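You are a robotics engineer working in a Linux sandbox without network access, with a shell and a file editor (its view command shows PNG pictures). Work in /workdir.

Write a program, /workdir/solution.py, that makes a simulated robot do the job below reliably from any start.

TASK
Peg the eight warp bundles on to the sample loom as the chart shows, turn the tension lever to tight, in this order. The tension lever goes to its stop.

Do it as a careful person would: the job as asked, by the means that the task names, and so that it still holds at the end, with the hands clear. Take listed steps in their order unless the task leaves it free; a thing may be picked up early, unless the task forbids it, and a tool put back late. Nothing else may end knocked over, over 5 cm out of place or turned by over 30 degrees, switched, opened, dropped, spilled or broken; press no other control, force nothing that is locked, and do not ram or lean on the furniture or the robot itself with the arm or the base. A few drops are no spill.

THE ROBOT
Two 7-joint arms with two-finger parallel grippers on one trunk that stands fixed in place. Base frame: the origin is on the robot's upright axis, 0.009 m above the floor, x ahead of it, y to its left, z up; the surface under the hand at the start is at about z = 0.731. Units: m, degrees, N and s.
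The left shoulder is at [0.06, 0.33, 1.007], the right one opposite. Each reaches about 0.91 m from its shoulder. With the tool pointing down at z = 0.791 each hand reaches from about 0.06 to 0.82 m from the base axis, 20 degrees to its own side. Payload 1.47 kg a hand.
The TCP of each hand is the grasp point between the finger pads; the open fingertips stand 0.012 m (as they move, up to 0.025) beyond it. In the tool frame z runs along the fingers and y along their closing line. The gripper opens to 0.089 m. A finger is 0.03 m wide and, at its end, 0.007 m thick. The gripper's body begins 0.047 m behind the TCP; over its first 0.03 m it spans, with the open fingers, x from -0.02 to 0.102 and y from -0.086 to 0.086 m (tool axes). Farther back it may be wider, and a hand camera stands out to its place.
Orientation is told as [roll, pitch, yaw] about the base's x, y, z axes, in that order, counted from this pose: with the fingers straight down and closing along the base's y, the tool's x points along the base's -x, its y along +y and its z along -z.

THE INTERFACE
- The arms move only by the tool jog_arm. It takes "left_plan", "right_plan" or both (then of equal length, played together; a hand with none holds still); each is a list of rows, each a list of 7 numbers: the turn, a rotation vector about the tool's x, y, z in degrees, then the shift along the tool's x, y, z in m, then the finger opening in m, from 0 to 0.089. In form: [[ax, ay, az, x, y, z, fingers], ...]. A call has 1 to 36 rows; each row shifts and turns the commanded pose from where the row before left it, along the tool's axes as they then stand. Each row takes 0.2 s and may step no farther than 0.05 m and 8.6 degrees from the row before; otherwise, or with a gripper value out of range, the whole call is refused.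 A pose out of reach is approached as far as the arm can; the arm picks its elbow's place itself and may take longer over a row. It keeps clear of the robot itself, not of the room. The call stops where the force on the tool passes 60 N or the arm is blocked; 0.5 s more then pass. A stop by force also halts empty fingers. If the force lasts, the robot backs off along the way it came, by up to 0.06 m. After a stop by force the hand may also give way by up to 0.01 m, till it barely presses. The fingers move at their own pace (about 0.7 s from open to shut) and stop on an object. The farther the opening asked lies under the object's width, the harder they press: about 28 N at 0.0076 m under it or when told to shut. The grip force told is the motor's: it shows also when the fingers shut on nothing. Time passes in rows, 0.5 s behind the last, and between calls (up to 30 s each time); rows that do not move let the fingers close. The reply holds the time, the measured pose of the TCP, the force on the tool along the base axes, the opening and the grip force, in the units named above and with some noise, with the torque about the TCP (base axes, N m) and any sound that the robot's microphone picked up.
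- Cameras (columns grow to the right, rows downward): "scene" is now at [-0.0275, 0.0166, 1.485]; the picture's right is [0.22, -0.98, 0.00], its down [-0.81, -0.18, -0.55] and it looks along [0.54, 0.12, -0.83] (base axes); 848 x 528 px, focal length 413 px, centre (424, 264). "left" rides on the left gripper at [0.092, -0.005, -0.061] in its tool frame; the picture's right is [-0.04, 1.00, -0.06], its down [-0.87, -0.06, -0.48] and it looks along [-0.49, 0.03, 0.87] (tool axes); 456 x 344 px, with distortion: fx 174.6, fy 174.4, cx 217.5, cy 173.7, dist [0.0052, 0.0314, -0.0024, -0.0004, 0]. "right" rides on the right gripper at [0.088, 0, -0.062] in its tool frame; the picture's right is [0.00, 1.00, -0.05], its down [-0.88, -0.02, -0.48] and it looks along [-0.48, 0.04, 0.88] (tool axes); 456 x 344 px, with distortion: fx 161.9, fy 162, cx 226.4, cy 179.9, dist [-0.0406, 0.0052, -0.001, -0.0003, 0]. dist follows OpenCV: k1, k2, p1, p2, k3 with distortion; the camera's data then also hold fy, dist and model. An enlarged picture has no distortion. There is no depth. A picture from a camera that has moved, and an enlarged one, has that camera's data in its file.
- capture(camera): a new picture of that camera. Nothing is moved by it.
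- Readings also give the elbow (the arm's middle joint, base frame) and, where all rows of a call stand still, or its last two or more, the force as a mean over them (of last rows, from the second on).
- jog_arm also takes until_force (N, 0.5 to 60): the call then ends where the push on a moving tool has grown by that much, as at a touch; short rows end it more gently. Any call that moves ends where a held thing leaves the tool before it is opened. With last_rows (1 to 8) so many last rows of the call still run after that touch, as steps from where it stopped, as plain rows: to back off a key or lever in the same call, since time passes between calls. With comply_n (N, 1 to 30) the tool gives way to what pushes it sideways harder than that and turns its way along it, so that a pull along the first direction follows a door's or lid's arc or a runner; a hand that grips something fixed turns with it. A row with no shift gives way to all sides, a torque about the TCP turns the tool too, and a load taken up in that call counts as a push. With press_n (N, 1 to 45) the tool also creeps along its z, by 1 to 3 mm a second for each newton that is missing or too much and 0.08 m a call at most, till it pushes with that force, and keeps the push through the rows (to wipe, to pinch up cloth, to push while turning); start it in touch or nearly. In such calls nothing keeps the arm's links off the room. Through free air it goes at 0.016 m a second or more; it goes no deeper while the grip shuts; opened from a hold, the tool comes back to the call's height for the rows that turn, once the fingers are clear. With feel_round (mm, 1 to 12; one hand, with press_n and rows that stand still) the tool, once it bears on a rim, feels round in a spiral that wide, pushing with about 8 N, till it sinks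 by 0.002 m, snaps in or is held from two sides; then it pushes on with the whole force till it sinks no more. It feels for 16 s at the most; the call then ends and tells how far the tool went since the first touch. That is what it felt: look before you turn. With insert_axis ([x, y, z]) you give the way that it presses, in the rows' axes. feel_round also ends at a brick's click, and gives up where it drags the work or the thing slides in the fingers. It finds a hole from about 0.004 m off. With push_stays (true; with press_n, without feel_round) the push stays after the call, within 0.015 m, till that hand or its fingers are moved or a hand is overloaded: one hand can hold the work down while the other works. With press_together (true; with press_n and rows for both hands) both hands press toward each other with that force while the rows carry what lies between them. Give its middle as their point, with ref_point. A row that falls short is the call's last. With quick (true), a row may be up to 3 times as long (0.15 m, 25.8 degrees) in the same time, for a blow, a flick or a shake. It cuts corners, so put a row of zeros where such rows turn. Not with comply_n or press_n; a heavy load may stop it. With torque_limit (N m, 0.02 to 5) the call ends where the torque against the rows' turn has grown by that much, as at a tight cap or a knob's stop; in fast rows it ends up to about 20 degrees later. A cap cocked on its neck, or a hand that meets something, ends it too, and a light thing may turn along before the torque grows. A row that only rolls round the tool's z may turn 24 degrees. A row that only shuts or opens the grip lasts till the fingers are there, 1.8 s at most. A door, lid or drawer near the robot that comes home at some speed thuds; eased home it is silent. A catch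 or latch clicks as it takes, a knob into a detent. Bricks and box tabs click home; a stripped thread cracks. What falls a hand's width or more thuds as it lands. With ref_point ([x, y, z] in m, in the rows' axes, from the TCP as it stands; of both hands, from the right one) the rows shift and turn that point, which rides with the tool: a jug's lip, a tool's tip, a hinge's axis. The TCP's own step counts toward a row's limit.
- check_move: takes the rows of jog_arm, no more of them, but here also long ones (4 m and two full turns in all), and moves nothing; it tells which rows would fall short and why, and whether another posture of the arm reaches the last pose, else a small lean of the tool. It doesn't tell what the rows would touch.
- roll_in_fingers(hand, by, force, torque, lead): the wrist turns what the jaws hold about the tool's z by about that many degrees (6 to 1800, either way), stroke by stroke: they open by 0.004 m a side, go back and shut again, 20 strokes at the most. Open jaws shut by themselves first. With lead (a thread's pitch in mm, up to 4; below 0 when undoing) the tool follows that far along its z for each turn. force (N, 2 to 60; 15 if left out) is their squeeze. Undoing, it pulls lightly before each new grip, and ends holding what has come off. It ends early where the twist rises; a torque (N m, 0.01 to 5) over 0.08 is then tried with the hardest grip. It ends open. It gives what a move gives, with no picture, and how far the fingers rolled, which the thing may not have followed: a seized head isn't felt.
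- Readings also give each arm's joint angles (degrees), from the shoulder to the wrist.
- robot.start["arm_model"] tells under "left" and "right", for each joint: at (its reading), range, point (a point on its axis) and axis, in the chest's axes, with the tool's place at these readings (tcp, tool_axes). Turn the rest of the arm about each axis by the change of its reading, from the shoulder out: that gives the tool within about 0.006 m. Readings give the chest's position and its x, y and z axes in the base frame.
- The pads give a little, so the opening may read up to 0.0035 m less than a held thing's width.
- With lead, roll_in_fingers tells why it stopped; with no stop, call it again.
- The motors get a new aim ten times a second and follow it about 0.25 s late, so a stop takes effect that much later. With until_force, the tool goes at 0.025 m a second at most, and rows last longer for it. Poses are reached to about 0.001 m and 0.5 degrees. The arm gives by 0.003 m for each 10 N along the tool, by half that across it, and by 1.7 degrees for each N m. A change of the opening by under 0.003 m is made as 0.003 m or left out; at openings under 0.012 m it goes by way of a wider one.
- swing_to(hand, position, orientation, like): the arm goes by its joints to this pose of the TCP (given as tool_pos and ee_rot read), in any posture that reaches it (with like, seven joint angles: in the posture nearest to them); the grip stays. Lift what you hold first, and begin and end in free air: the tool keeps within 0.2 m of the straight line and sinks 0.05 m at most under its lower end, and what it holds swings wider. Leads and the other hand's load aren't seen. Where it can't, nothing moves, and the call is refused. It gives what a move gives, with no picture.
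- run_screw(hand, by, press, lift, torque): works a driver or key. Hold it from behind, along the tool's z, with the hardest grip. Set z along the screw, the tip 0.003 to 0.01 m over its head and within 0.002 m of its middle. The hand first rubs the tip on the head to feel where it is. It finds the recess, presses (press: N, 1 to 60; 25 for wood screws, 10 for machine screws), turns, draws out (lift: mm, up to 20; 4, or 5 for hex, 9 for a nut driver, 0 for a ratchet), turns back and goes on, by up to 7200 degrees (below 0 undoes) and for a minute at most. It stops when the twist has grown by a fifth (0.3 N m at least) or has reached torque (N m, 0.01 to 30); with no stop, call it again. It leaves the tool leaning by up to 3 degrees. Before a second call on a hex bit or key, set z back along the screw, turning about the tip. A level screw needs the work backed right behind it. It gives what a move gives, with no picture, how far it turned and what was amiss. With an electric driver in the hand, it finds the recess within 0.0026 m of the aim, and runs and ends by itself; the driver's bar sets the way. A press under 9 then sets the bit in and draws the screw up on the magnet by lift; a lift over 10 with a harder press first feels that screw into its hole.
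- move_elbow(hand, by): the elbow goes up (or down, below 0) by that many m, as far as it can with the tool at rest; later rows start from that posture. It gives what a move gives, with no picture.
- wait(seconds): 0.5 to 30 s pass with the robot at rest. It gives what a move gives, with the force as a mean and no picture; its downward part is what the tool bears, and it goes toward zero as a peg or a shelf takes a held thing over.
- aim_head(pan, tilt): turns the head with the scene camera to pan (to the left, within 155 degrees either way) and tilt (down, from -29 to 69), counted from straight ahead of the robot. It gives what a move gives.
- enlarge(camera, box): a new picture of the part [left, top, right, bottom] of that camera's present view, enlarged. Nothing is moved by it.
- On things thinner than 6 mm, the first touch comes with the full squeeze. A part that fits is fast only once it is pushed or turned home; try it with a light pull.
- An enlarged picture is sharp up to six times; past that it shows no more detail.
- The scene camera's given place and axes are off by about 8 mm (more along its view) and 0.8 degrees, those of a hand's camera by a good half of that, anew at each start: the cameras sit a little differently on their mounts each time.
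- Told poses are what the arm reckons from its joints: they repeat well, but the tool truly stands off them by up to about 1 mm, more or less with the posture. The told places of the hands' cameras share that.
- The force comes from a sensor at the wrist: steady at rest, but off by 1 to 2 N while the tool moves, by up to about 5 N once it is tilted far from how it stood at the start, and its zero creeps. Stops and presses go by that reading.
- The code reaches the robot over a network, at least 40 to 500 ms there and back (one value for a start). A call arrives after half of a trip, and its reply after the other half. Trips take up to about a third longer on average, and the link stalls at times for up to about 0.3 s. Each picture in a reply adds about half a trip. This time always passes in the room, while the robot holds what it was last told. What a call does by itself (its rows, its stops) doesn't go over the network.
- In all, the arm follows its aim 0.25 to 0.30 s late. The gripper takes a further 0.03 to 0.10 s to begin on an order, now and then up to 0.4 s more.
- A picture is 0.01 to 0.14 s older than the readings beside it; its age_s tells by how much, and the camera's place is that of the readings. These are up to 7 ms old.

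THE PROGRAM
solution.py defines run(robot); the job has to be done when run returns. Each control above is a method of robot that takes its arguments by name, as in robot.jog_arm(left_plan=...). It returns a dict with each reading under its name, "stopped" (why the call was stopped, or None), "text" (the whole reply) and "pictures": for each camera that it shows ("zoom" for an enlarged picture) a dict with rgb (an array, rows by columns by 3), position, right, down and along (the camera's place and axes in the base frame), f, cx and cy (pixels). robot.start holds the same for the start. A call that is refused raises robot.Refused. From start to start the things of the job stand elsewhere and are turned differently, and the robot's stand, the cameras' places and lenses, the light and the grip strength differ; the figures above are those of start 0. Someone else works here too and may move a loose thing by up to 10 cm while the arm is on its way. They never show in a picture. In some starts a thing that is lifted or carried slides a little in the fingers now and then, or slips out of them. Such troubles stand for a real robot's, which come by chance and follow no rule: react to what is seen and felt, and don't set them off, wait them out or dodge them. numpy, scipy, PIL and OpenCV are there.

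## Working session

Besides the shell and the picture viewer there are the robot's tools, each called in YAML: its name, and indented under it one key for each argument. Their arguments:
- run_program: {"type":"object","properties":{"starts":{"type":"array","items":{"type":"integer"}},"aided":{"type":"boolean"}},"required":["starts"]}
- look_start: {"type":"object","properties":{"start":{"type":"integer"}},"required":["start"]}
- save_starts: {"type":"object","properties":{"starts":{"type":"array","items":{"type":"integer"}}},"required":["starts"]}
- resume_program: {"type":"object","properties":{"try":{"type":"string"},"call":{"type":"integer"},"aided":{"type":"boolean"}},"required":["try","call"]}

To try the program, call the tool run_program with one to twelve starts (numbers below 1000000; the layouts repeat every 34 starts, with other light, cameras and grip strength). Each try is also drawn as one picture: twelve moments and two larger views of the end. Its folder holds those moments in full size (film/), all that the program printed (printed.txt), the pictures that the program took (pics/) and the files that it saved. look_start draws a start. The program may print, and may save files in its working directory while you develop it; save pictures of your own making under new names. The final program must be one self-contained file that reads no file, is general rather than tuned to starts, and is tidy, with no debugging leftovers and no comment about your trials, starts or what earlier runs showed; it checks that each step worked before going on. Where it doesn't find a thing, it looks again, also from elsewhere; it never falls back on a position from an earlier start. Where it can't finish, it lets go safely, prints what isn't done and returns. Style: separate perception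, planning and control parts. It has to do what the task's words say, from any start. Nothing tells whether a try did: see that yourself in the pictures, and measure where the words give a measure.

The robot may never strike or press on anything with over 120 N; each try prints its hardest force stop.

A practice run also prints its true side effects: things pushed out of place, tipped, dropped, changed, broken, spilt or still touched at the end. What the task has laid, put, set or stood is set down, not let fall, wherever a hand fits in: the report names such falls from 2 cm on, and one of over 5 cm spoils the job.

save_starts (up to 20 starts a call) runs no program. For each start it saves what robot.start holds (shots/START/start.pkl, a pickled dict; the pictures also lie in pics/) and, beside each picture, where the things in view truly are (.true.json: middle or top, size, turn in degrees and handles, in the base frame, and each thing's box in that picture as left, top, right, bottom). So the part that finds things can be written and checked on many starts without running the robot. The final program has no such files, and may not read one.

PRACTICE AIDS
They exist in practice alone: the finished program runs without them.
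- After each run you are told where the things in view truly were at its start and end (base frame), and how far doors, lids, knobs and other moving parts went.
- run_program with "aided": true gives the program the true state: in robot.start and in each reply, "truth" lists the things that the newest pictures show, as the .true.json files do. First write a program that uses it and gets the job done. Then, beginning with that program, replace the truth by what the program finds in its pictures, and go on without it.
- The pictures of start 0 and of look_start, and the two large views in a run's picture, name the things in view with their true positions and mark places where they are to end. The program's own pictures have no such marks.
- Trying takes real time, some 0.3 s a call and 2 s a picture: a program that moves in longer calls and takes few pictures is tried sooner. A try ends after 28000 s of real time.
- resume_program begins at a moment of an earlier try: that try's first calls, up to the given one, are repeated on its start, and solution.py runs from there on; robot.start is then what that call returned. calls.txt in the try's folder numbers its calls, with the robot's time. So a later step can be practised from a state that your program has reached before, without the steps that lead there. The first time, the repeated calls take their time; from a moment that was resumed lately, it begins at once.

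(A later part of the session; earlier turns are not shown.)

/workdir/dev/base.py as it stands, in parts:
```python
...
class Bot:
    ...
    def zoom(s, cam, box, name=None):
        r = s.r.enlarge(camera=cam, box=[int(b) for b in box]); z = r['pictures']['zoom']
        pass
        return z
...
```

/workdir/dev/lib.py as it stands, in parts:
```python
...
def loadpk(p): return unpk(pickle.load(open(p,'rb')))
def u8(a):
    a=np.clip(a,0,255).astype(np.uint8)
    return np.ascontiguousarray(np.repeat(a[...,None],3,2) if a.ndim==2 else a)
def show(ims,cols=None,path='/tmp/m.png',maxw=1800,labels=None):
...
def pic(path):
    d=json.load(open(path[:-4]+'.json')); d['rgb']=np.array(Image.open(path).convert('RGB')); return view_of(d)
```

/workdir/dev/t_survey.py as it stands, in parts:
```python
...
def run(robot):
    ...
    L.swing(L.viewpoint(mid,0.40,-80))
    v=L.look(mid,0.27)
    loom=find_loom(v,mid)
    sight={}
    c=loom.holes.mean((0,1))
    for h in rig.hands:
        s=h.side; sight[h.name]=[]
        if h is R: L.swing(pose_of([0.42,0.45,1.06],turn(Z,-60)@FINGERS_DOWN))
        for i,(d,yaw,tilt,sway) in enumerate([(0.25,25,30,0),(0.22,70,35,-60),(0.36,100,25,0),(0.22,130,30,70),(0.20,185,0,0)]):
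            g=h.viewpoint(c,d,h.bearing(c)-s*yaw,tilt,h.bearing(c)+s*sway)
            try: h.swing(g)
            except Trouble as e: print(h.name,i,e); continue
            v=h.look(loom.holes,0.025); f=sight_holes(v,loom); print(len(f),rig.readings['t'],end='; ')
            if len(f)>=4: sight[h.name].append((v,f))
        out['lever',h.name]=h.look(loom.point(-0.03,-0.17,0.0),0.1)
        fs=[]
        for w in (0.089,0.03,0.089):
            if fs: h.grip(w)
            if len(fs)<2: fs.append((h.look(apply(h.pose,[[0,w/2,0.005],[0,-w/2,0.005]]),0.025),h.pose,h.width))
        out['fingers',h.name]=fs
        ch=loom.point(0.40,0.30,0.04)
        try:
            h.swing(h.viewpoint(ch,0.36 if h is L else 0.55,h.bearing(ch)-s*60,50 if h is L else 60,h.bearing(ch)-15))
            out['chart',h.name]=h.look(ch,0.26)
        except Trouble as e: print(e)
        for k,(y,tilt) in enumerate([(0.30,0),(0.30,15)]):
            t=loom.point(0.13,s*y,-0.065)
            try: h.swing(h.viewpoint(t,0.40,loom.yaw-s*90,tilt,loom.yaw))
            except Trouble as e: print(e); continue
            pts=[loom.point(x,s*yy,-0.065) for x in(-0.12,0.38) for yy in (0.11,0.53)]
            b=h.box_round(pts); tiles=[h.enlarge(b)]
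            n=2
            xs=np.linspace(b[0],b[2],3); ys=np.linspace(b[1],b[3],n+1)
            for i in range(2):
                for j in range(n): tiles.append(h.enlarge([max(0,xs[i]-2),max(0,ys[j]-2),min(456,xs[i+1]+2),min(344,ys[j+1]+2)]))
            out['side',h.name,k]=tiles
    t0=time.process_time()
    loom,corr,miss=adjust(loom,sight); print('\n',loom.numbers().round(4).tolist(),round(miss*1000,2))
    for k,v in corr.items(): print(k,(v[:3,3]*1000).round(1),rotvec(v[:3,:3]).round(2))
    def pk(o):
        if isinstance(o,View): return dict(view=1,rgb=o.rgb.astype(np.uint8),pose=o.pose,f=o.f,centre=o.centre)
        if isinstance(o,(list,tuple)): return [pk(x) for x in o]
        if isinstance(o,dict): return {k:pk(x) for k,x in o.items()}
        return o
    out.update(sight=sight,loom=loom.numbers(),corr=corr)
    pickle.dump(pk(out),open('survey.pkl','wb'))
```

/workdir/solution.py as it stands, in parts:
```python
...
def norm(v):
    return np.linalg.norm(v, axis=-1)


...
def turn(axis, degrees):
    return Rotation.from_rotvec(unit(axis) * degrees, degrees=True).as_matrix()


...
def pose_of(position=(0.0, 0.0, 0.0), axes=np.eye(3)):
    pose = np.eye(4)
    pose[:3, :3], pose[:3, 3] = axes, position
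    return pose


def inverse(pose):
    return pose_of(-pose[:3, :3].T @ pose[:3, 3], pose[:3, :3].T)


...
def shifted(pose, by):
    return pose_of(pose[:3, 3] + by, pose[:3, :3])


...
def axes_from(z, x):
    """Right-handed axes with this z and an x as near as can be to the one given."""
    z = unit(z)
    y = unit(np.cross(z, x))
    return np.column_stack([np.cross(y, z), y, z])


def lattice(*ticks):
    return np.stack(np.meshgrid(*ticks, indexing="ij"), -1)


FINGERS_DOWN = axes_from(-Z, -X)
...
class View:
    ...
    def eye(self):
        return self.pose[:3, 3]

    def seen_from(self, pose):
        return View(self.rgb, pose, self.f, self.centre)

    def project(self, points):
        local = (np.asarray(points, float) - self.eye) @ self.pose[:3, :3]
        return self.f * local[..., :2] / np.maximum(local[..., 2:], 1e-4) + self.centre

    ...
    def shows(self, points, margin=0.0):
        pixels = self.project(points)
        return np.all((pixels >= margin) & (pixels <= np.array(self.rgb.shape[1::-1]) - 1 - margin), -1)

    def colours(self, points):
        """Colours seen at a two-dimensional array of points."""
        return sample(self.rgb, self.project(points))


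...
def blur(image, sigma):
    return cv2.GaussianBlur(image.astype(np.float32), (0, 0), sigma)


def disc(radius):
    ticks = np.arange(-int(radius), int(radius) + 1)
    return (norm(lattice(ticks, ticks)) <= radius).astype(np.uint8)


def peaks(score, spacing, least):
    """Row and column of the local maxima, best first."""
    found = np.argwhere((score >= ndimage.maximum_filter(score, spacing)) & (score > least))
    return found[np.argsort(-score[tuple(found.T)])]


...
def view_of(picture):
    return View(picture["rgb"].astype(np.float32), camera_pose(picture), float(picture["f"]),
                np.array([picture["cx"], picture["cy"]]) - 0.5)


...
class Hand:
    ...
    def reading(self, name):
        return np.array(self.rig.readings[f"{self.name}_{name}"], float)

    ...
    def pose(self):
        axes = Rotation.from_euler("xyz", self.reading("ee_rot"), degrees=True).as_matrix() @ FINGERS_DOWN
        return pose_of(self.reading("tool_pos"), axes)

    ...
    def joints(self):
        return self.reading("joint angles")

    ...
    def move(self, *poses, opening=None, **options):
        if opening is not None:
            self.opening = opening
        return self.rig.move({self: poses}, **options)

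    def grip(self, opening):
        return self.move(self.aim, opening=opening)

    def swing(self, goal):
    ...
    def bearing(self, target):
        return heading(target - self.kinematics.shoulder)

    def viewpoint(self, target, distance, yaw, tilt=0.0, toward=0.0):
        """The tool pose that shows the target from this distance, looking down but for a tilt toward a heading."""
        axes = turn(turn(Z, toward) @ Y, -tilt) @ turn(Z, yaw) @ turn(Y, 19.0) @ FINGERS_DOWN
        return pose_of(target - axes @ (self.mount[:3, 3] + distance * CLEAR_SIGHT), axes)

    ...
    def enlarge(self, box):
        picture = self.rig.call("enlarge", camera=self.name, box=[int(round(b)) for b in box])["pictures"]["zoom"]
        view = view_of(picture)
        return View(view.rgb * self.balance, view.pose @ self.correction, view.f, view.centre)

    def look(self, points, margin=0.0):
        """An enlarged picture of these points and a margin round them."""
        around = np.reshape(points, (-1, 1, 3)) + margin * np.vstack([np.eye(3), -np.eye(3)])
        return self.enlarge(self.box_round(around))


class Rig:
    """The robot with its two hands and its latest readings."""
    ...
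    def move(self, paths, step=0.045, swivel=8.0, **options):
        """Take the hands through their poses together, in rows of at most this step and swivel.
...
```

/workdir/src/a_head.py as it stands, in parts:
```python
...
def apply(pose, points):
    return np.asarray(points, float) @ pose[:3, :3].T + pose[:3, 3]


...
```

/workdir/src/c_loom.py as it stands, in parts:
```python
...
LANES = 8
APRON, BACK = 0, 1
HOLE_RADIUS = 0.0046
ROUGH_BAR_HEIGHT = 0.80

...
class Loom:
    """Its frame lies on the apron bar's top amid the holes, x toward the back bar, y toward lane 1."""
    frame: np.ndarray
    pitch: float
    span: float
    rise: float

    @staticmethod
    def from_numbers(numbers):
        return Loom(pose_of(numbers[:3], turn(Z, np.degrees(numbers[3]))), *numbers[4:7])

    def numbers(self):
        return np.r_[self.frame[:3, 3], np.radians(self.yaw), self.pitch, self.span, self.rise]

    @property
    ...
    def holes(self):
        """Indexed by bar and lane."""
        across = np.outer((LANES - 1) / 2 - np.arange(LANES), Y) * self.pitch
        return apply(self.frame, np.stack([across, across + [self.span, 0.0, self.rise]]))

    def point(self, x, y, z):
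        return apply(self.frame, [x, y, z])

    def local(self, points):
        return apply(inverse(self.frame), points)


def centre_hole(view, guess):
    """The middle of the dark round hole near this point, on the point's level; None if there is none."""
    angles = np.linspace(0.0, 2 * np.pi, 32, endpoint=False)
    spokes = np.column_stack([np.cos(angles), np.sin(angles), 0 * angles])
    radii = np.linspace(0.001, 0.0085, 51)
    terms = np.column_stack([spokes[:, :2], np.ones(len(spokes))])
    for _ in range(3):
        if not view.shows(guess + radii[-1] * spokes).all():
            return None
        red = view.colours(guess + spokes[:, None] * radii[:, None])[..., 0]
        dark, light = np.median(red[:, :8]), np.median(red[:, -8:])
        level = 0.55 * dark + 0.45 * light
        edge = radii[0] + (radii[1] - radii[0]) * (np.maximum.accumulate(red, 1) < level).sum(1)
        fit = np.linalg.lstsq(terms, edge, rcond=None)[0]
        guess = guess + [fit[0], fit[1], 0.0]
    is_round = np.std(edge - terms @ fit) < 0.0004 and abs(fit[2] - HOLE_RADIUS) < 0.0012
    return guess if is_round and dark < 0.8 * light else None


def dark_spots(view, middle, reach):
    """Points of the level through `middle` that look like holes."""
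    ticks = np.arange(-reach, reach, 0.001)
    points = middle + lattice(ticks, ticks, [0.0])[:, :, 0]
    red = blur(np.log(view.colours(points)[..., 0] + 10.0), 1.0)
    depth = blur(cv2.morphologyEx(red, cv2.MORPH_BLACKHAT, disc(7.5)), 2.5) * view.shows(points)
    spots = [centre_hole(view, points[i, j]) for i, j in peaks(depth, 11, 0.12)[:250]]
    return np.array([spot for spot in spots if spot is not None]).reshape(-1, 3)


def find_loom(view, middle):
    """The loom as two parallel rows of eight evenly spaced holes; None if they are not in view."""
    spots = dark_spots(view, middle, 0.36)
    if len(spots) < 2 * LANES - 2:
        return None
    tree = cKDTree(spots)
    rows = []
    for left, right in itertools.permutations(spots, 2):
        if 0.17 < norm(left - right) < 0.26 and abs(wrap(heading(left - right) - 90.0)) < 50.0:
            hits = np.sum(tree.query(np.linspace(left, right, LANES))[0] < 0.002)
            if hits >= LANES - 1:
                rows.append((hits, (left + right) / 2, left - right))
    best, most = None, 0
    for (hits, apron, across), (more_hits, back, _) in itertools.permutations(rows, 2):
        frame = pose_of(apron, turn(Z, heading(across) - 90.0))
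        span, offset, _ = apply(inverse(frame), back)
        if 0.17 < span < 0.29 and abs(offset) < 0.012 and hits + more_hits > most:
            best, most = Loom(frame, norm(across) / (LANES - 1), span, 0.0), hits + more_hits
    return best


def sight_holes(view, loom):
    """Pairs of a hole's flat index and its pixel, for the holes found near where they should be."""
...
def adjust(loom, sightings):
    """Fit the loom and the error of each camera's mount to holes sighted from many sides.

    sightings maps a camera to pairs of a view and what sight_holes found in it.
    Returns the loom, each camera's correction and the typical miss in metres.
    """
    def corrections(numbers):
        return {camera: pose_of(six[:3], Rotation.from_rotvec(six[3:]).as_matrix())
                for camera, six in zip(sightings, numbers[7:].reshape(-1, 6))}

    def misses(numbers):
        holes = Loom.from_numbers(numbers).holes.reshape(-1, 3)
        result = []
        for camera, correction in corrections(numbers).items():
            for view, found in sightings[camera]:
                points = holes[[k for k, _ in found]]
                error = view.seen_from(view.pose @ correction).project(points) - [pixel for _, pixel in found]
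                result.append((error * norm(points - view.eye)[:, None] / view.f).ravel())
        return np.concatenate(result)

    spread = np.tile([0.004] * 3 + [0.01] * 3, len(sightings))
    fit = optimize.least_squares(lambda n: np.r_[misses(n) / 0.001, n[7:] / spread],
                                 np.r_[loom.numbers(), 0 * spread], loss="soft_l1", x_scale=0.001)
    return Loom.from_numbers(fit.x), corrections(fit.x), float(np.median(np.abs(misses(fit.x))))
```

View /tmp/m.png

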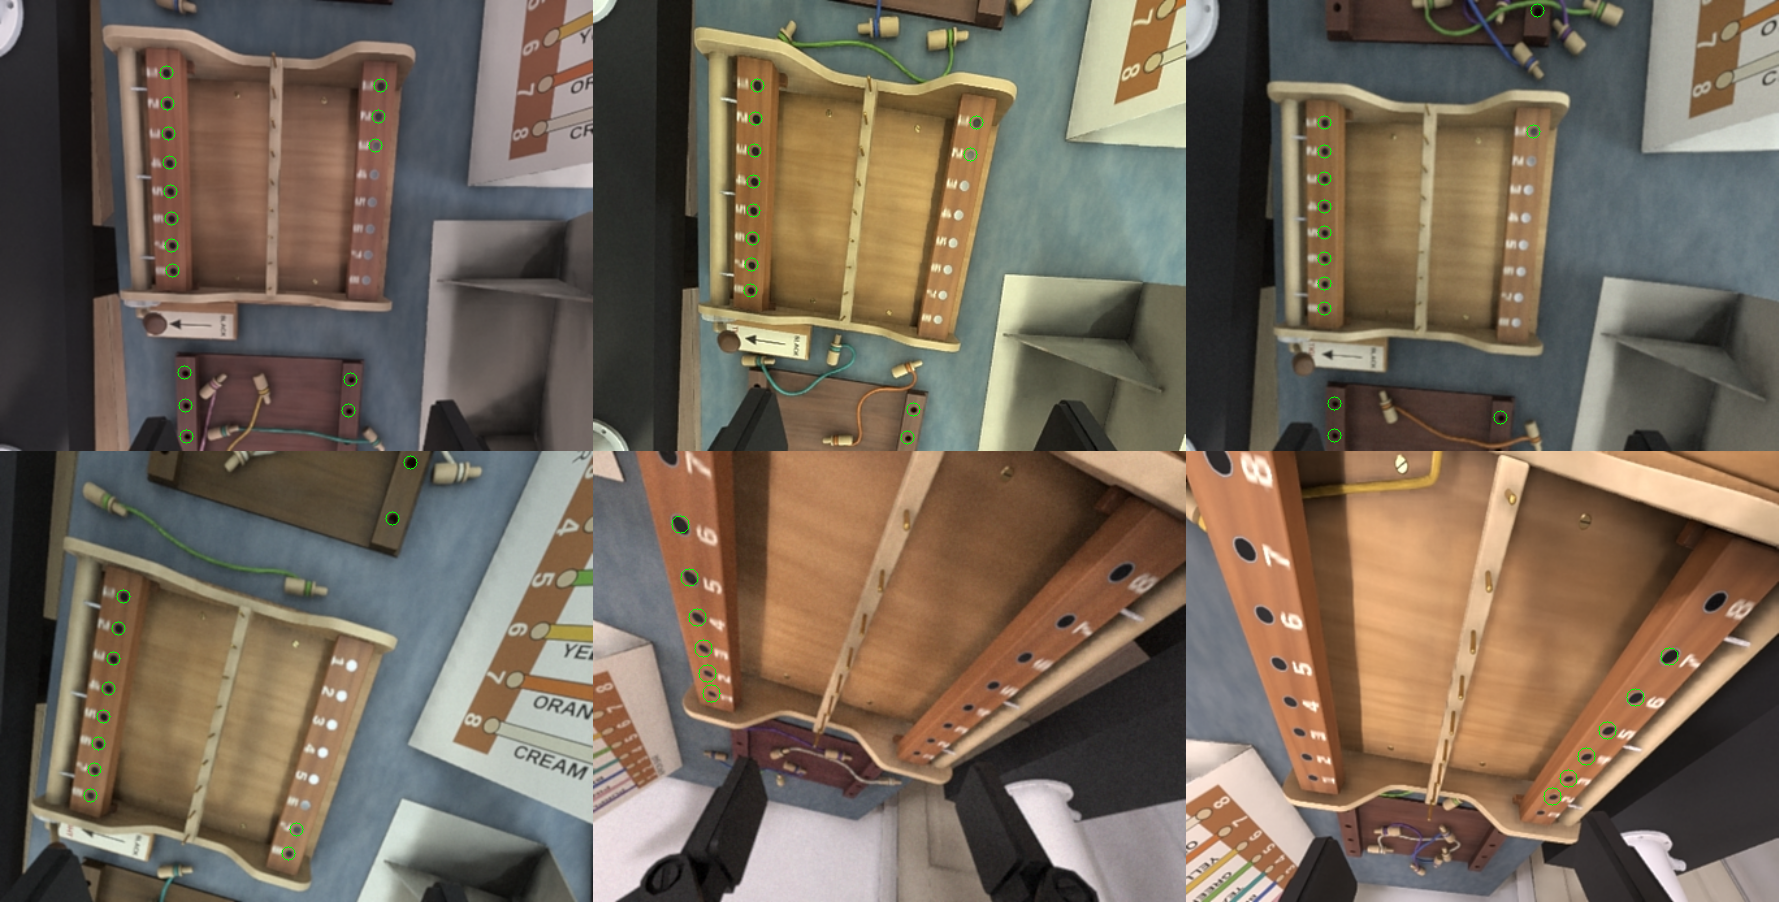

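```bash
cd /workdir; python3 - <<'EOF'
s=open('src/c_loom.py').read()
i=s.index("def centre_hole("); j=s.index("def find_loom(")
s=s[:i]+'''def centre_hole(view, guess):
    """The middle of the round hole near this point, on the point's level; None if there is none.

    A hole's bush may mirror the light, so it is told from the wood by any change of colour.
    """
    angles = np.linspace(0.0, 2 * np.pi, 32, endpoint=False)
    spokes = np.column_stack([np.cos(angles), np.sin(angles), 0 * angles])
    radii = np.linspace(0.001, 0.0075, 53)
    terms = np.column_stack([spokes[:, :2], np.ones(len(spokes))])
    for _ in range(3):
        if not view.shows(guess + radii[-1] * spokes).all():
            return None
        rgb = view.colours(guess + spokes[:, None] * radii[:, None])
        change = norm(rgb - np.median(rgb[:, -6:], (0, 1)))
        contrast = np.median(change[:, :12])
        wood = (change < 0.5 * contrast) & (radii > 0.002)
        wood[:, -1] = True
        edge = radii[wood.argmax(1)]
        fit = np.linalg.lstsq(terms, edge, rcond=None)[0]
        guess = guess + [fit[0], fit[1], 0.0]
    is_round = np.std(edge - terms @ fit) < 0.0004 and abs(fit[2] - HOLE_RADIUS) < 0.0012
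    return guess if is_round and contrast > 15 else None


def hole_spots(view, middle, reach):
    """Points of the level through `middle` that look like holes."""
    ticks = np.arange(-reach, reach, 0.001)
    points = middle + lattice(ticks, ticks, [0.0])[:, :, 0]
    rgb = view.colours(points)
    greyness = cv2.morphologyEx(blur(rgb[..., 0] - rgb[..., 2], 1.0), cv2.MORPH_BLACKHAT, disc(7.5))
    spots = [centre_hole(view, points[i, j]) for i, j in peaks(blur(greyness, 2.0) * view.shows(points), 9, 10.0)[:250]]
    return np.array([spot for spot in spots if spot is not None]).reshape(-1, 3)


'''+s[j:]
s=s.replace("dark_spots","hole_spots")
s=s.replace('''            best, most = Loom(frame, norm(across) / (LANES - 1), span, 0.0), hits + more_hits
''','''            scale = USUAL_PITCH * (LANES - 1) / norm(across)
            frame[:3, 3] = view.eye + scale * (apron - view.eye)
            best, most = Loom(frame, USUAL_PITCH, scale * span), hits + more_hits
''')
s=s.replace("HOLE_RADIUS = 0.0046\n","HOLE_RADIUS = 0.005\nUSUAL_PITCH = 0.03\n")
s=s.replace("    rise: float\n","").replace("*numbers[4:7]","*numbers[4:6]").replace(", self.span, self.rise]\n",", self.span]\n").replace("across + [self.span, 0.0, self.rise]","across + self.span * X").replace("numbers[7:]","numbers[6:]")
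s=s.replace('''    fit = optimize.least_squares(lambda n: np.r_[misses(n) / 0.001, n[7:] / spread],''','''    fit = optimize.least_squares(lambda n: np.r_[misses(n) / 0.001, (n[4] - USUAL_PITCH) / 0.0003, n[6:] / spread],''')
open('src/c_loom.py','w').write(s)
s=open('dev/t_survey.py').read()
s=s.replace("[(0.25,25,30,0),","[(0.25,35,30,0),")
s=s.replace("if len(f)>=4: sight[h.name].append((v,f))","""if len(f)>=4:
                sight[h.name].append((v.seen_from(v.pose@inverse(h.correction)),f))
                loom,corr,miss=adjust(loom,sight); h.correction=corr[h.name]""")
s=s.replace("0.36 if h is L else 0.55,h.bearing(ch)-s*60,50 if h is L else 60,h.bearing(ch)-15)","0.36 if h is L else 0.55,h.bearing(ch)-s*70,50 if h is L else 62,h.bearing(ch)-5)")
s=s.replace("    t0=time.process_time()\n","""    for name,pts,m in (('loom',loom.holes,0.09),('lever',loom.point(-0.02,-0.16,0),0.09),('stand',loom.point(0.38,-0.2,0.05),0.22)):
        sc=view_of(robot.start['pictures']['scene']); px=sc.project(np.reshape(pts,(-1,1,3))+m*np.vstack([np.eye(3),-np.eye(3)])).reshape(-1,2)
        out['scene',name]=view_of(robot.enlarge(camera='scene',box=[int(x) for x in np.clip(np.r_[px.min(0),px.max(0)],0,[848,528,848,528])])['pictures']['zoom'])
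    for k,(t,d,tilt,tw) in enumerate([(loom.point(0.0,-0.16,-0.01),0.25,55,90),(loom.point(0.0,-0.16,-0.01),0.25,5,90)]):
        R.swing(R.viewpoint(t,d,loom.yaw+90,tilt,loom.yaw+tw)); out['leverside',k]=R.look(t,0.11); out['leverwide',k]=R.enlarge([0,0,456,344])
    for h in rig.hands: h.correction=corr[h.name]
""")
s=s.replace("print(len(f),rig.readings['t'],end='; ')","print(len(f),end='; ')")
open('dev/t_survey.py','w').write(s)
EOF
python3 -c "
exec(open('dev/lib.py').read())
for s in range(12):
    v=pic(sorted(glob.glob(f'runs/008_start{s}/pics/*zoom.png'))[0]); t=time.time()
    l=find_loom(v,np.array([.5,.08,.8])); print(s,len(hole_spots(v,np.array([.5,.08,.8]),.36)),l and l.numbers(),round(time.time()-t,1),end=' ')
    if os.path.exists(f'runs/008_start{s}/survey.pkl'):
        d=loadpk(f'runs/008_start{s}/survey.pkl'); sg={}
        for h in d['sight']:
            sg[h]=[];c=np.eye(4)
            for v,_ in d['sight'][h]:
                f=sight_holes(v.seen_from(v.pose@c),l); sg[h].append((v,f)); l,cc,m=adjust(l,sg); c=cc[h]; print(len(f),end=' ')
        print(l.numbers(),round(m*1000,2),[(c[:3,3]*1000).round(1) for c in cc.values()],end='')
    print()
"; cat src/[a-p]_*.py dev/t_survey.py > solution.py
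```

```text
0 22 [0.4242 0.1788 0.8098 0.0077 0.03   0.2296] 0.2 14 16 16 16 13 16 15 16 14 16 [0.4236 0.1719 0.8053 0.007  0.03   0.2297] 0.18 [array([0. , 4.4, 4.1]), array([-5.7,  2. , -6.1])]
1 21 [0.4019 0.1447 0.8078 0.1113 0.03   0.2295] 0.2 15 16 16 12 12 15 15 14 14 [0.4006 0.1403 0.806  0.1158 0.03   0.23  ] 0.13 [array([-1.1,  1.4,  0.9]), array([  3.8,  -2.1, -13.4])]
2 20 [0.4098 0.1136 0.8247 0.0851 0.03   0.2288] 0.2 15 15 16 15 13 14 13 16 7 11 [0.4156 0.1138 0.822  0.083  0.03   0.2301] 0.17 [array([2.8, 0.9, 1.3]), array([-1.3, -2.3, -0.5])]
3 20 [0.4561 0.1278 0.8208 0.086  0.03   0.229 ] 0.2 15 16 16 16 15 15 15 16 14 14 [0.4574 0.1325 0.8203 0.0741 0.03   0.2301] 0.23 [array([-1.4, -2.9, -0.8]), array([ 2.5,  0.1, -3.9])]
4 20 [0.3637 0.0715 0.8139 0.1025 0.03   0.2296] 0.3 15 16 14 15 14 15 16 14 13 [0.3616 0.0741 0.8206 0.1075 0.03   0.2301] 0.31 [array([-2.6,  0.4, -8.3]), array([ 4.1, -0.3,  1.7])]
5 21 [ 0.3891  0.1171  0.812  -0.1084  0.03    0.2302] 0.2 15 16 16 16 14 16 14 16 13 14 [ 0.3932  0.116   0.8074 -0.1134  0.03    0.2301] 0.11 [array([5.8, 1.4, 5.9]), array([-4.7, -3.4, -4.3])]
6 20 [0.3421 0.1433 0.8127 0.0737 0.03   0.2302] 0.2 
7 18 [0.3311 0.12   0.8232 0.0535 0.03   0.2295] 0.3 
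8 17 [0.323  0.0889 0.8308 0.0925 0.03   0.2294] 0.2 
9 19 [0.3807 0.1011 0.8106 0.0364 0.03   0.2298] 0.2 15 16 16 12 15 15 16 15 14 [0.3851 0.0966 0.806  0.0425 0.03   0.2299] 0.16 [array([5.4, 2.5, 4.2]), array([ 1.3, -7.5,  1.9])]
10 18 [ 0.318   0.0116  0.8196 -0.0351  0.03    0.2297] 0.2 
11 21 [0.4463 0.1371 0.8004 0.0573 0.03   0.2296] 0.2 14 16 16 16 13 9 13 12 15 13 [0.4513 0.1349 0.8072 0.0576 0.0299 0.2292] 0.2 [array([ 3.7,  5.9, -5.2]), array([-4.1,  5.2, -5.2])]
```

run_program:
  starts: [4,6,7,8,10]
  aided: true

```text
start 4: the program ran to its end; ended at 64 s after 69 calls; force stops 0; side effects: none; picture: runs/009_start4/film.png
truly, at the start (base frame, m): warp bundle middle [0.444, 0.461, 0.753]; warp peg middle [0.413, 0.572, 0.752], turned 46.0 degrees; warp peg middle [0.496, 0.406, 0.759], turned -62.0 degrees; warp bundle middle [0.343, -0.274, 0.748]; warp peg middle [0.336, -0.28, 0.752], turned 129.0 degrees; warp peg middle [0.319, -0.311, 0.752], turned -106.0 degrees; warp bundle middle [0.416, 0.476, 0.753]; warp peg middle [0.385, 0.501, 0.758], turned 4.0 degrees; warp peg middle [0.402, 0.377, 0.758], turned -143.0 degrees; warp bundle middle [0.571, -0.246, 0.758]; warp peg middle [0.466, -0.226, 0.758], turned 154.0 degrees; warp peg middle [0.674, -0.21, 0.752], turned -63.0 degrees; warp bundle middle [0.48, 0.286, 0.747]; warp peg middle [0.414, 0.285, 0.752], turned 154.0 degrees; warp peg middle [0.547, 0.276, 0.752], turned -142.0 degrees; warp bundle middle [0.568, -0.015, 0.769]
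truly, at the end (base frame, m): warp bundle middle [0.444, 0.461, 0.753]; warp peg middle [0.413, 0.572, 0.752], turned 46.0 degrees; warp peg middle [0.496, 0.406, 0.759], turned -62.0 degrees; warp bundle middle [0.343, -0.274, 0.748]; warp peg middle [0.336, -0.28, 0.752], turned 129.0 degrees; warp peg middle [0.319, -0.311, 0.752], turned -106.0 degrees; warp bundle middle [0.416, 0.476, 0.753]; warp peg middle [0.385, 0.501, 0.758], turned 4.0 degrees; warp peg middle [0.402, 0.377, 0.758], turned -143.0 degrees; warp bundle middle [0.571, -0.246, 0.758]; warp peg middle [0.466, -0.226, 0.758], turned 154.0 degrees; warp peg middle [0.674, -0.21, 0.752], turned -63.0 degrees; warp bundle middle [0.48, 0.286, 0.747]; warp peg middle [0.414, 0.285, 0.752], turned 154.0 degrees; warp peg middle [0.547, 0.276, 0.752], turned -142.0 degrees; warp bundle middle [0.568, -0.015, 0.769]
15; 15; 16; 14; 15; 15; 15; 16; 14; 13; the right hand cannot reach [0.4  0.18 1.1 ]

 [0.3621, 0.0739, 0.8202, 0.1074, 0.03, 0.23] 0.28
left [-2.2  0.3 -7.6] [ 0.22  0.26 -0.14]
right [ 4.4 -1.   2.3] [-0.13  0.22  0.6 ]

start 6: the program ran to its end; ended at 64 s after 68 calls; force stops 0; side effects: none; picture: runs/009_start6/film.png
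truly, at the start (base frame, m): warp bundle middle [0.487, 0.422, 0.754]; warp peg middle [0.37, 0.405, 0.755], turned -16.0 degrees; warp peg middle [0.598, 0.428, 0.749], turned 121.0 degrees; warp bundle middle [0.371, -0.239, 0.755]; warp peg middle [0.357, -0.352, 0.749], turned 120.0 degrees; warp peg middle [0.386, -0.126, 0.755], turned -40.0 degrees; warp bundle middle [0.329, 0.452, 0.76]; warp peg middle [0.311, 0.357, 0.749], turned 80.0 degrees; warp peg middle [0.388, 0.477, 0.755], turned -31.0 degrees; warp bundle middle [0.525, -0.192, 0.755]; warp peg middle [0.405, -0.199, 0.755], turned -67.0 degrees; warp peg middle [0.637, -0.193, 0.749], turned -134.0 degrees; warp bundle middle [0.445, 0.422, 0.754]; warp peg middle [0.36, 0.459, 0.755], turned -179.0 degrees; warp peg middle [0.472, 0.448, 0.755], turned 99.0 degrees; warp bundle middle [0.415, -0.233, 0.749]
truly, at the end (base frame, m): warp bundle middle [0.487, 0.422, 0.754]; warp peg middle [0.37, 0.405, 0.755], turned -16.0 degrees; warp peg middle [0.598, 0.428, 0.749], turned 121.0 degrees; warp bundle middle [0.371, -0.239, 0.755]; warp peg middle [0.357, -0.352, 0.749], turned 120.0 degrees; warp peg middle [0.386, -0.126, 0.755], turned -40.0 degrees; warp bundle middle [0.329, 0.452, 0.76]; warp peg middle [0.311, 0.357, 0.749], turned 80.0 degrees; warp peg middle [0.388, 0.477, 0.755], turned -31.0 degrees; warp bundle middle [0.525, -0.192, 0.755]; warp peg middle [0.405, -0.199, 0.755], turned -67.0 degrees; warp peg middle [0.637, -0.193, 0.749], turned -134.0 degrees; warp bundle middle [0.445, 0.422, 0.754]; warp peg middle [0.36, 0.459, 0.755], turned -179.0 degrees; warp peg middle [0.472, 0.448, 0.755], turned 99.0 degrees; warp bundle middle [0.415, -0.233, 0.749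]
15; 15; 16; 16; 15; 15; 14; 16; right 3 swing_to was refused: it found no way there; nothing moved
14; the right hand cannot reach [0.4  0.24 1.09]

 [0.339, 0.1455, 0.8167, 0.0706, 0.03, 0.2299] 0.14
left [ 3.5 -2.8 -3.1] [-0.15 -0.85 -0.06]
right [-1.4  0.6 -2.7] [0.05 0.26 0.01]

start 7: the program ran to its end; ended at 70 s after 68 calls; force stops 0; side effects: none; picture: runs/009_start7/film.png
truly, at the start (base frame, m): warp bundle middle [0.417, 0.43, 0.753]; warp peg middle [0.343, 0.473, 0.758], turned -128.0 degrees; warp peg middle [0.47, 0.471, 0.758], turned 98.0 degrees; warp bundle middle [0.553, -0.299, 0.756]; warp peg middle [0.485, -0.363, 0.752], turned -77.0 degrees; warp peg middle [0.658, -0.297, 0.752], turned -178.0 degrees; warp bundle middle [0.402, 0.415, 0.754]; warp peg middle [0.392, 0.397, 0.758], turned 6.0 degrees; warp peg middle [0.424, 0.332, 0.752], turned -75.0 degrees; warp bundle middle [0.41, -0.103, 0.755]; warp peg middle [0.329, -0.103, 0.752], turned -79.0 degrees; warp peg middle [0.439, -0.06, 0.752], turned 176.0 degrees; warp bundle middle [0.431, 0.308, 0.747]; warp peg middle [0.317, 0.295, 0.752], turned 153.0 degrees; warp peg middle [0.505, 0.338, 0.752], turned 109.0 degrees; warp bundle middle [0.478, -0.354, 0.75]
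truly, at the end (base frame, m): warp bundle middle [0.417, 0.43, 0.753]; warp peg middle [0.343, 0.473, 0.758], turned -128.0 degrees; warp peg middle [0.47, 0.471, 0.758], turned 98.0 degrees; warp bundle middle [0.553, -0.299, 0.756]; warp peg middle [0.485, -0.363, 0.752], turned -77.0 degrees; warp peg middle [0.658, -0.297, 0.752], turned -178.0 degrees; warp bundle middle [0.402, 0.415, 0.754]; warp peg middle [0.392, 0.397, 0.758], turned 6.0 degrees; warp peg middle [0.424, 0.332, 0.752], turned -75.0 degrees; warp bundle middle [0.41, -0.103, 0.755]; warp peg middle [0.329, -0.103, 0.752], turned -79.0 degrees; warp peg middle [0.439, -0.06, 0.752], turned 176.0 degrees; warp bundle middle [0.431, 0.308, 0.747]; warp peg middle [0.317, 0.295, 0.752], turned 153.0 degrees; warp peg middle [0.505, 0.338, 0.752], turned 109.0 degrees; warp bundle middle [0.478, -0.354, 0.75]
15; 15; 16; 15; 14; 16; 14; 16; right 3 swing_to was refused: it found no way there; nothing moved
15; the right hand cannot reach [0.38 0.21 1.09]

 [0.3301, 0.1161, 0.8187, 0.0597, 0.03, 0.2298] 0.25
left [-1.6  1.8  4.3] [-0.06  0.17 -0.31]
right [-3.2 -2.8 -3.8] [ 0.04 -0.08 -0.6 ]

start 8: the program ran to its end; ended at 76 s after 69 calls; force stops 0; side effects: none; picture: runs/009_start8/film.png
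truly, at the start (base frame, m): warp bundle middle [0.495, 0.384, 0.756]; warp peg middle [0.488, 0.38, 0.756], turned -7.0 degrees; warp peg middle [0.57, 0.356, 0.75], turned -124.0 degrees; warp bundle middle [0.562, -0.274, 0.757]; warp peg middle [0.454, -0.289, 0.756], turned 158.0 degrees; warp peg middle [0.65, -0.308, 0.75], turned 131.0 degrees; warp bundle middle [0.458, 0.375, 0.755]; warp peg middle [0.53, 0.322, 0.75], turned 52.0 degrees; warp peg middle [0.435, 0.385, 0.759], turned -153.0 degrees; warp bundle middle [0.54, -0.238, 0.756]; warp peg middle [0.433, -0.276, 0.756], turned -176.0 degrees; warp peg middle [0.656, -0.223, 0.75], turned -86.0 degrees; warp bundle middle [0.491, 0.365, 0.756]; warp peg middle [0.401, 0.371, 0.756], turned 109.0 degrees; warp peg middle [0.604, 0.388, 0.75], turned 76.0 degrees; warp bundle middle [0.628, -0.322, 0.752]
truly, at the end (base frame, m): warp bundle middle [0.495, 0.384, 0.756]; warp peg middle [0.488, 0.38, 0.756], turned -7.0 degrees; warp peg middle [0.57, 0.356, 0.75], turned -124.0 degrees; warp bundle middle [0.562, -0.274, 0.757]; warp peg middle [0.454, -0.289, 0.756], turned 158.0 degrees; warp peg middle [0.65, -0.308, 0.75], turned 131.0 degrees; warp bundle middle [0.458, 0.375, 0.755]; warp peg middle [0.53, 0.322, 0.75], turned 52.0 degrees; warp peg middle [0.435, 0.385, 0.759], turned -153.0 degrees; warp bundle middle [0.54, -0.238, 0.756]; warp peg middle [0.433, -0.276, 0.756], turned -176.0 degrees; warp peg middle [0.656, -0.223, 0.75], turned -86.0 degrees; warp bundle middle [0.491, 0.365, 0.756]; warp peg middle [0.401, 0.371, 0.756], turned 109.0 degrees; warp peg middle [0.604, 0.388, 0.75], turned 76.0 degrees; warp bundle middle [0.628, -0.322, 0.752]
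16; 15; 16; 15; 16; 15; 15; 16; 15; 14; the right hand cannot reach [0.37 0.19 1.09]

 [0.3262, 0.0918, 0.8183, 0.0972, 0.0301, 0.2305] 0.17
left [ 0.3 -2.2 10.7] [0.32 0.64 0.  ]
right [ 1.5 -1.9  1.2] [0.15 0.57 0.04]

start 10: the program ran to its end; ended at 72 s after 71 calls; force stops 0; side effects: none; picture: runs/009_start10/film.png
truly, at the start (base frame, m): warp bundle middle [0.515, 0.423, 0.746]; warp peg middle [0.611, 0.417, 0.741], turned 162.0 degrees; warp peg middle [0.481, 0.48, 0.741], turned 28.0 degrees; warp bundle middle [0.511, -0.382, 0.746]; warp peg middle [0.424, -0.337, 0.747], turned -160.0 degrees; warp peg middle [0.62, -0.405, 0.741], turned -87.0 degrees; warp bundle middle [0.442, 0.445, 0.74]; warp peg middle [0.479, 0.335, 0.747], turned 122.0 degrees; warp bundle middle [0.356, -0.271, 0.746]; warp peg middle [0.415, -0.195, 0.741], turned 110.0 degrees; warp peg middle [0.261, -0.297, 0.741], turned 17.0 degrees; warp bundle middle [0.381, 0.197, 0.736]; warp peg middle [0.494, 0.183, 0.741], turned -85.0 degrees; warp peg middle [0.263, 0.216, 0.741], turned -106.0 degrees; warp bundle middle [0.341, -0.411, 0.74]; warp peg middle [0.251, -0.468, 0.741], turned -138.0 degrees
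truly, at the end (base frame, m): warp bundle middle [0.515, 0.423, 0.746]; warp peg middle [0.611, 0.417, 0.741], turned 162.0 degrees; warp peg middle [0.481, 0.48, 0.741], turned 28.0 degrees; warp bundle middle [0.511, -0.382, 0.746]; warp peg middle [0.424, -0.337, 0.747], turned -160.0 degrees; warp peg middle [0.62, -0.405, 0.741], turned -87.0 degrees; warp bundle middle [0.442, 0.445, 0.74]; warp peg middle [0.479, 0.335, 0.747], turned 122.0 degrees; warp bundle middle [0.356, -0.271, 0.746]; warp peg middle [0.415, -0.195, 0.741], turned 110.0 degrees; warp peg middle [0.261, -0.297, 0.741], turned 17.0 degrees; warp bundle middle [0.381, 0.197, 0.736]; warp peg middle [0.494, 0.183, 0.741], turned -85.0 degrees; warp peg middle [0.263, 0.216, 0.741], turned -106.0 degrees; warp bundle middle [0.341, -0.411, 0.74]; warp peg middle [0.251, -0.468, 0.741], turned -138.0 degrees
12; 14; 16; 15; 13; 15; 14; 16; 15; 13; 
 [0.3234, 0.0152, 0.8092, -0.037, 0.0301, 0.2308] 0.11
left [ 7.5 -3.7  7.9] [-0.14 -0.03  0.12]
right [-2.5 -7.  -7.2] [-0.03  0.18  0.31]
```

```bash
cd /workdir; mkdir -p data; cat >> dev/lib.py <<'EOF'
def survey(s):
    """Survey of dev start s with corrected camera poses."""
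    new=s in (4,6,7,8,10); d=loadpk(f'/workdir/runs/{"009" if new else "008"}_start{s}/survey.pkl')
    def fix(o,c):
        if isinstance(o,View): o.pose=o.pose@c
        elif isinstance(o,list): [fix(x,c) for x in o]
    for k,v in d.items():
        if isinstance(k,tuple) and k[1] in ('left','right') and not new: fix(v,d['corr'][k[1]])
    for h in d['sight']: fix(d['sight'][h],d['corr'][h])
    d['loom']=Loom.from_numbers(d['loom']); return d
def plane(v,frame,ax,const,r0,r1,res=0.0005,grid=0.02):
    """Rectify on a plane of the frame; ax=(vertical axis, horizontal axis)."""
    a=np.arange(r0[1],r0[0],-res); b=np.arange(r1[0],r1[1],res); P=np.full((len(a),len(b),3),const,float)
    P[...,ax[0]]=a[:,None]; P[...,ax[1]]=b[None,:]; W=apply(frame,P); im=u8(v.colours(W)*v.shows(W)[...,None])
    for g in np.arange(-1,1,grid):
        i=int(round((r0[1]-g)/res)); j=int(round((g-r1[0])/res))
        if 0<=i<len(a): im[i,::4]=(0,255,255); cv2.putText(im,str(round(g*1000)),(0,i),0,0.35,(255,255,0),1)
        if 0<=j<len(b): im[::4,j]=(0,255,255); cv2.putText(im,str(round(g*1000)),(j,10),0,0.35,(255,255,0),1)
    return im
EOF
python3 -c "
exec(open('dev/lib.py').read())
d=survey(10); F=d['loom'].frame
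ims=[plane(d['leverwide',0],F,(2,0),-0.135,(-0.09,0.09),(-0.1,0.3)),plane(d['leverside',0],F,(2,0),-0.16,(-0.09,0.09),(-0.1,0.3)),
plane(d['leverwide',1],F,(1,0),0.0,(-0.24,-0.04),(-0.1,0.3)),plane(d['leverwide',1],F,(1,0),-0.065,(-0.24,-0.04),(-0.1,0.3))]
d=survey(4);F=d['loom'].frame
ims+=[d['scene','stand'].rgb[64:464,24:824],d['scene','lever'].rgb[64:464,24:824]]
print(d['loom'].local(d['scene','stand'].eye),survey(10)['loom'].local(survey(10)['leverwide',1].eye))
show(ims,2)
"
```

```text
[-0.3723 -1.8672  0.5261] [ 0.0001 -0.1827  0.2393]
```

View /tmp/m.png

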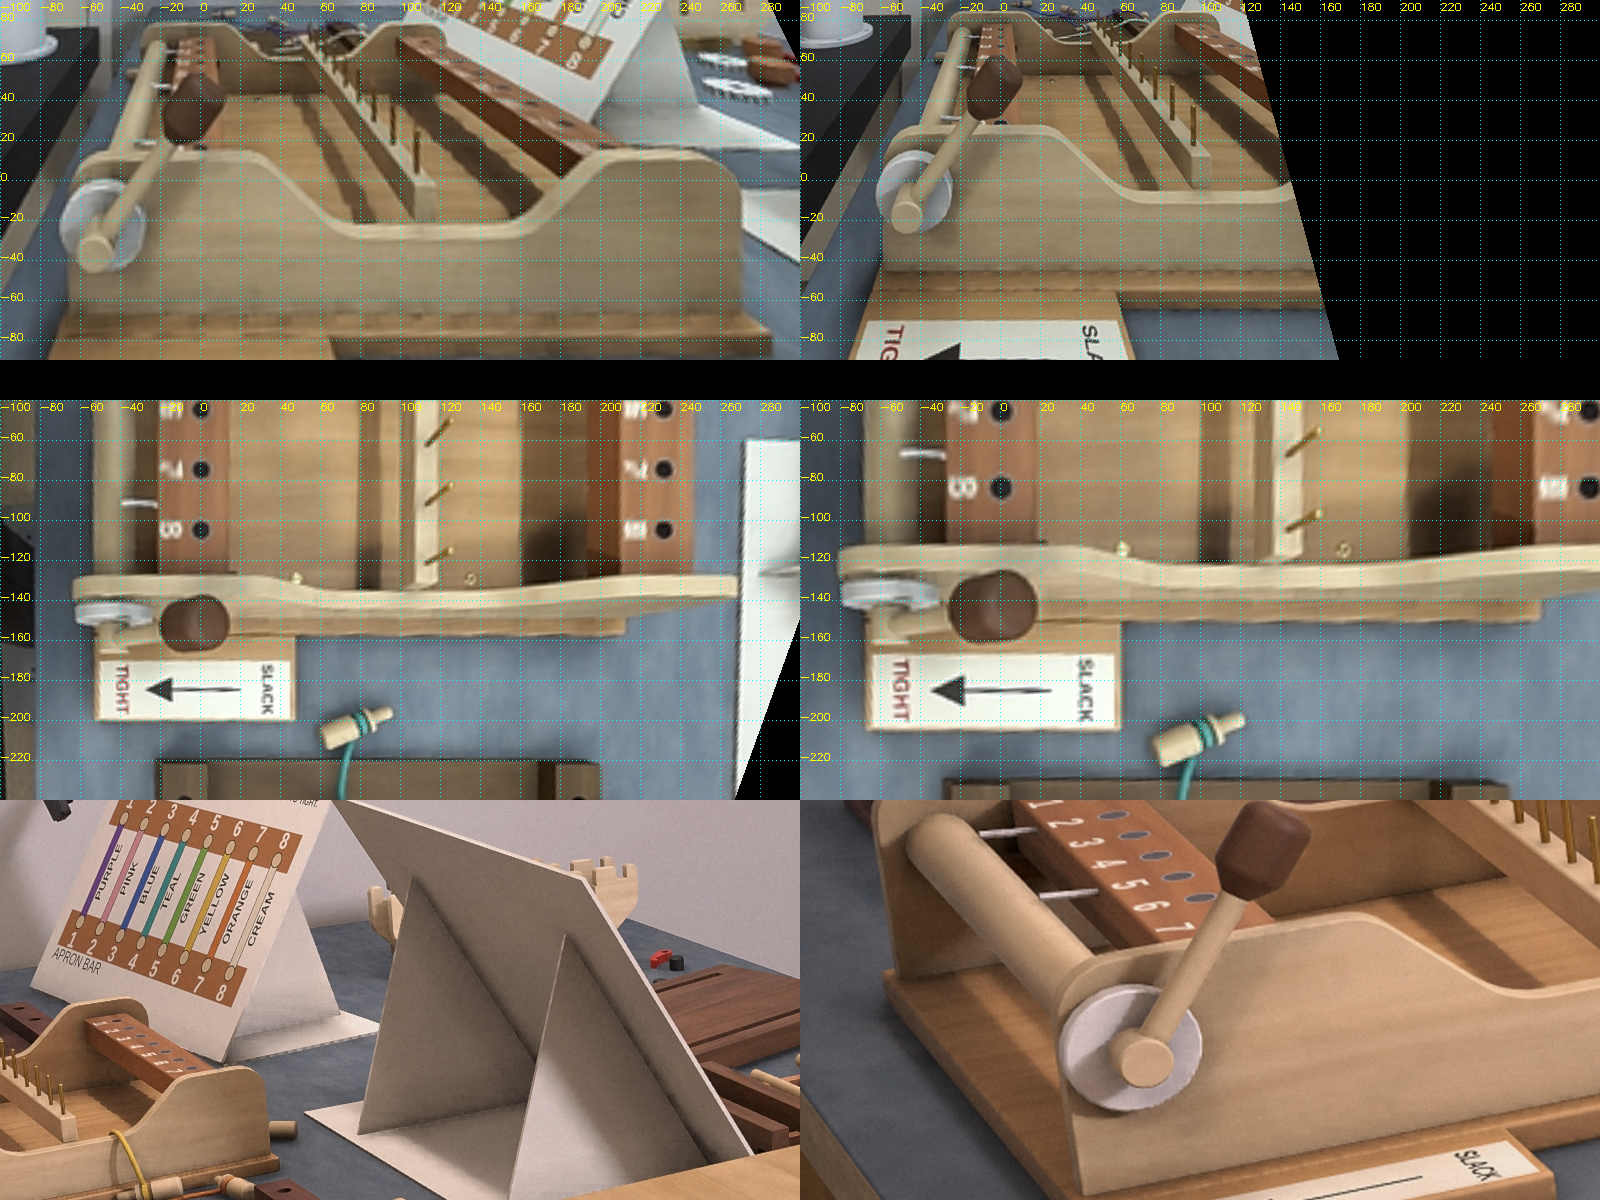

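```bash
cd /workdir
cat > dev/t_util.py <<'EOF'
import pickle, time
def pk(o):
    if isinstance(o,View): return dict(view=1,rgb=np.clip(o.rgb,0,255).astype(np.uint8),pose=o.pose,f=o.f,centre=o.centre)
    if isinstance(o,(list,tuple)): return [pk(x) for x in o]
    if isinstance(o,dict): return {k:pk(x) for k,x in o.items()}
    return o
def dump(name,o): pickle.dump(pk(o),open(name+'.pkl','wb'))
def wheel(s,elev,roll):
    e=np.radians(elev)
    return axes_from([0,-s*np.cos(e),np.sin(e)],[0,s*np.sin(e),np.cos(e)])@turn(Z,s*roll)
def calib0(rig):
    rig.left.correction=pose_of([0,0.0044,0.0041],Rotation.from_rotvec([-0.2,-0.12,-0.05],degrees=True).as_matrix())
    rig.right.correction=pose_of([-0.0057,0.002,-0.0061],Rotation.from_rotvec([-0.05,0.24,0.19],degrees=True).as_matrix())
    return Loom.from_numbers(np.array([0.4236,0.1719,0.8053,0.007,0.03,0.2297]))
def st(h,tag=''): print(tag,h.name,h.rig.readings['t'],h.pose[:3,3],'w',h.width,'F',h.reading('force'),'q',h.joints.round().astype(int),h.rig.readings['stopped'] or '',[l for l in h.rig.readings['text'].split('\n') if 'sound' in l or 'hear' in l])
EOF
cat > dev/t_hang.py <<'EOF'
def run(robot):
    rig=Rig(robot); L,R=rig.hands; loom=calib0(rig); out=[]
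    g=pose_of([0.5962,0.5376,0.7649],turn(Z,98.3)@FINGERS_DOWN)
    R.swing(pose_of([0.5,-0.25,1.2],wheel(-1,0,-90)))
    L.swing(shifted(g,0.1*Z)); out.append(L.look(g[:3,3]-0.02*Z,0.035))
    L.move(shifted(g,0.01*Z),opening=0.028); L.move(g,step=0.004); L.grip(0); st(L)
    L.move(shifted(g,0.34*Z),step=0.03)
    L.swing(pose_of([0.5,0.02,1.47],wheel(1,0,0))); st(L)
    P=np.array([0.5,0,1.225])
    R.swing(pose_of([0.5,-0.10,1.21],wheel(-1,-20,-180))); st(R)
    out+=[R.look(P,0.12),R.look(P,0.04)]
    R.swing(pose_of([0.5,-0.03,1.15],wheel(-1,70,-180))); st(R)
    out+=[R.look(P,0.2),R.look(P,0.04)]
    R.move(pose_of([0.5,-0.09,1.17],wheel(-1,70,-180)))
    out+=[R.look(P,0.04)]
    R.move(pose_of([0.5,0.02,1.16],wheel(-1,70,-180)),opening=0.05)
    out+=[R.look(P,0.04),L.enlarge([0,0,456,344])]
    dump('hang',out)
EOF
cat src/[a-p]_*.py dev/t_util.py dev/t_hang.py > solution.py
```

```text
(no output)
```

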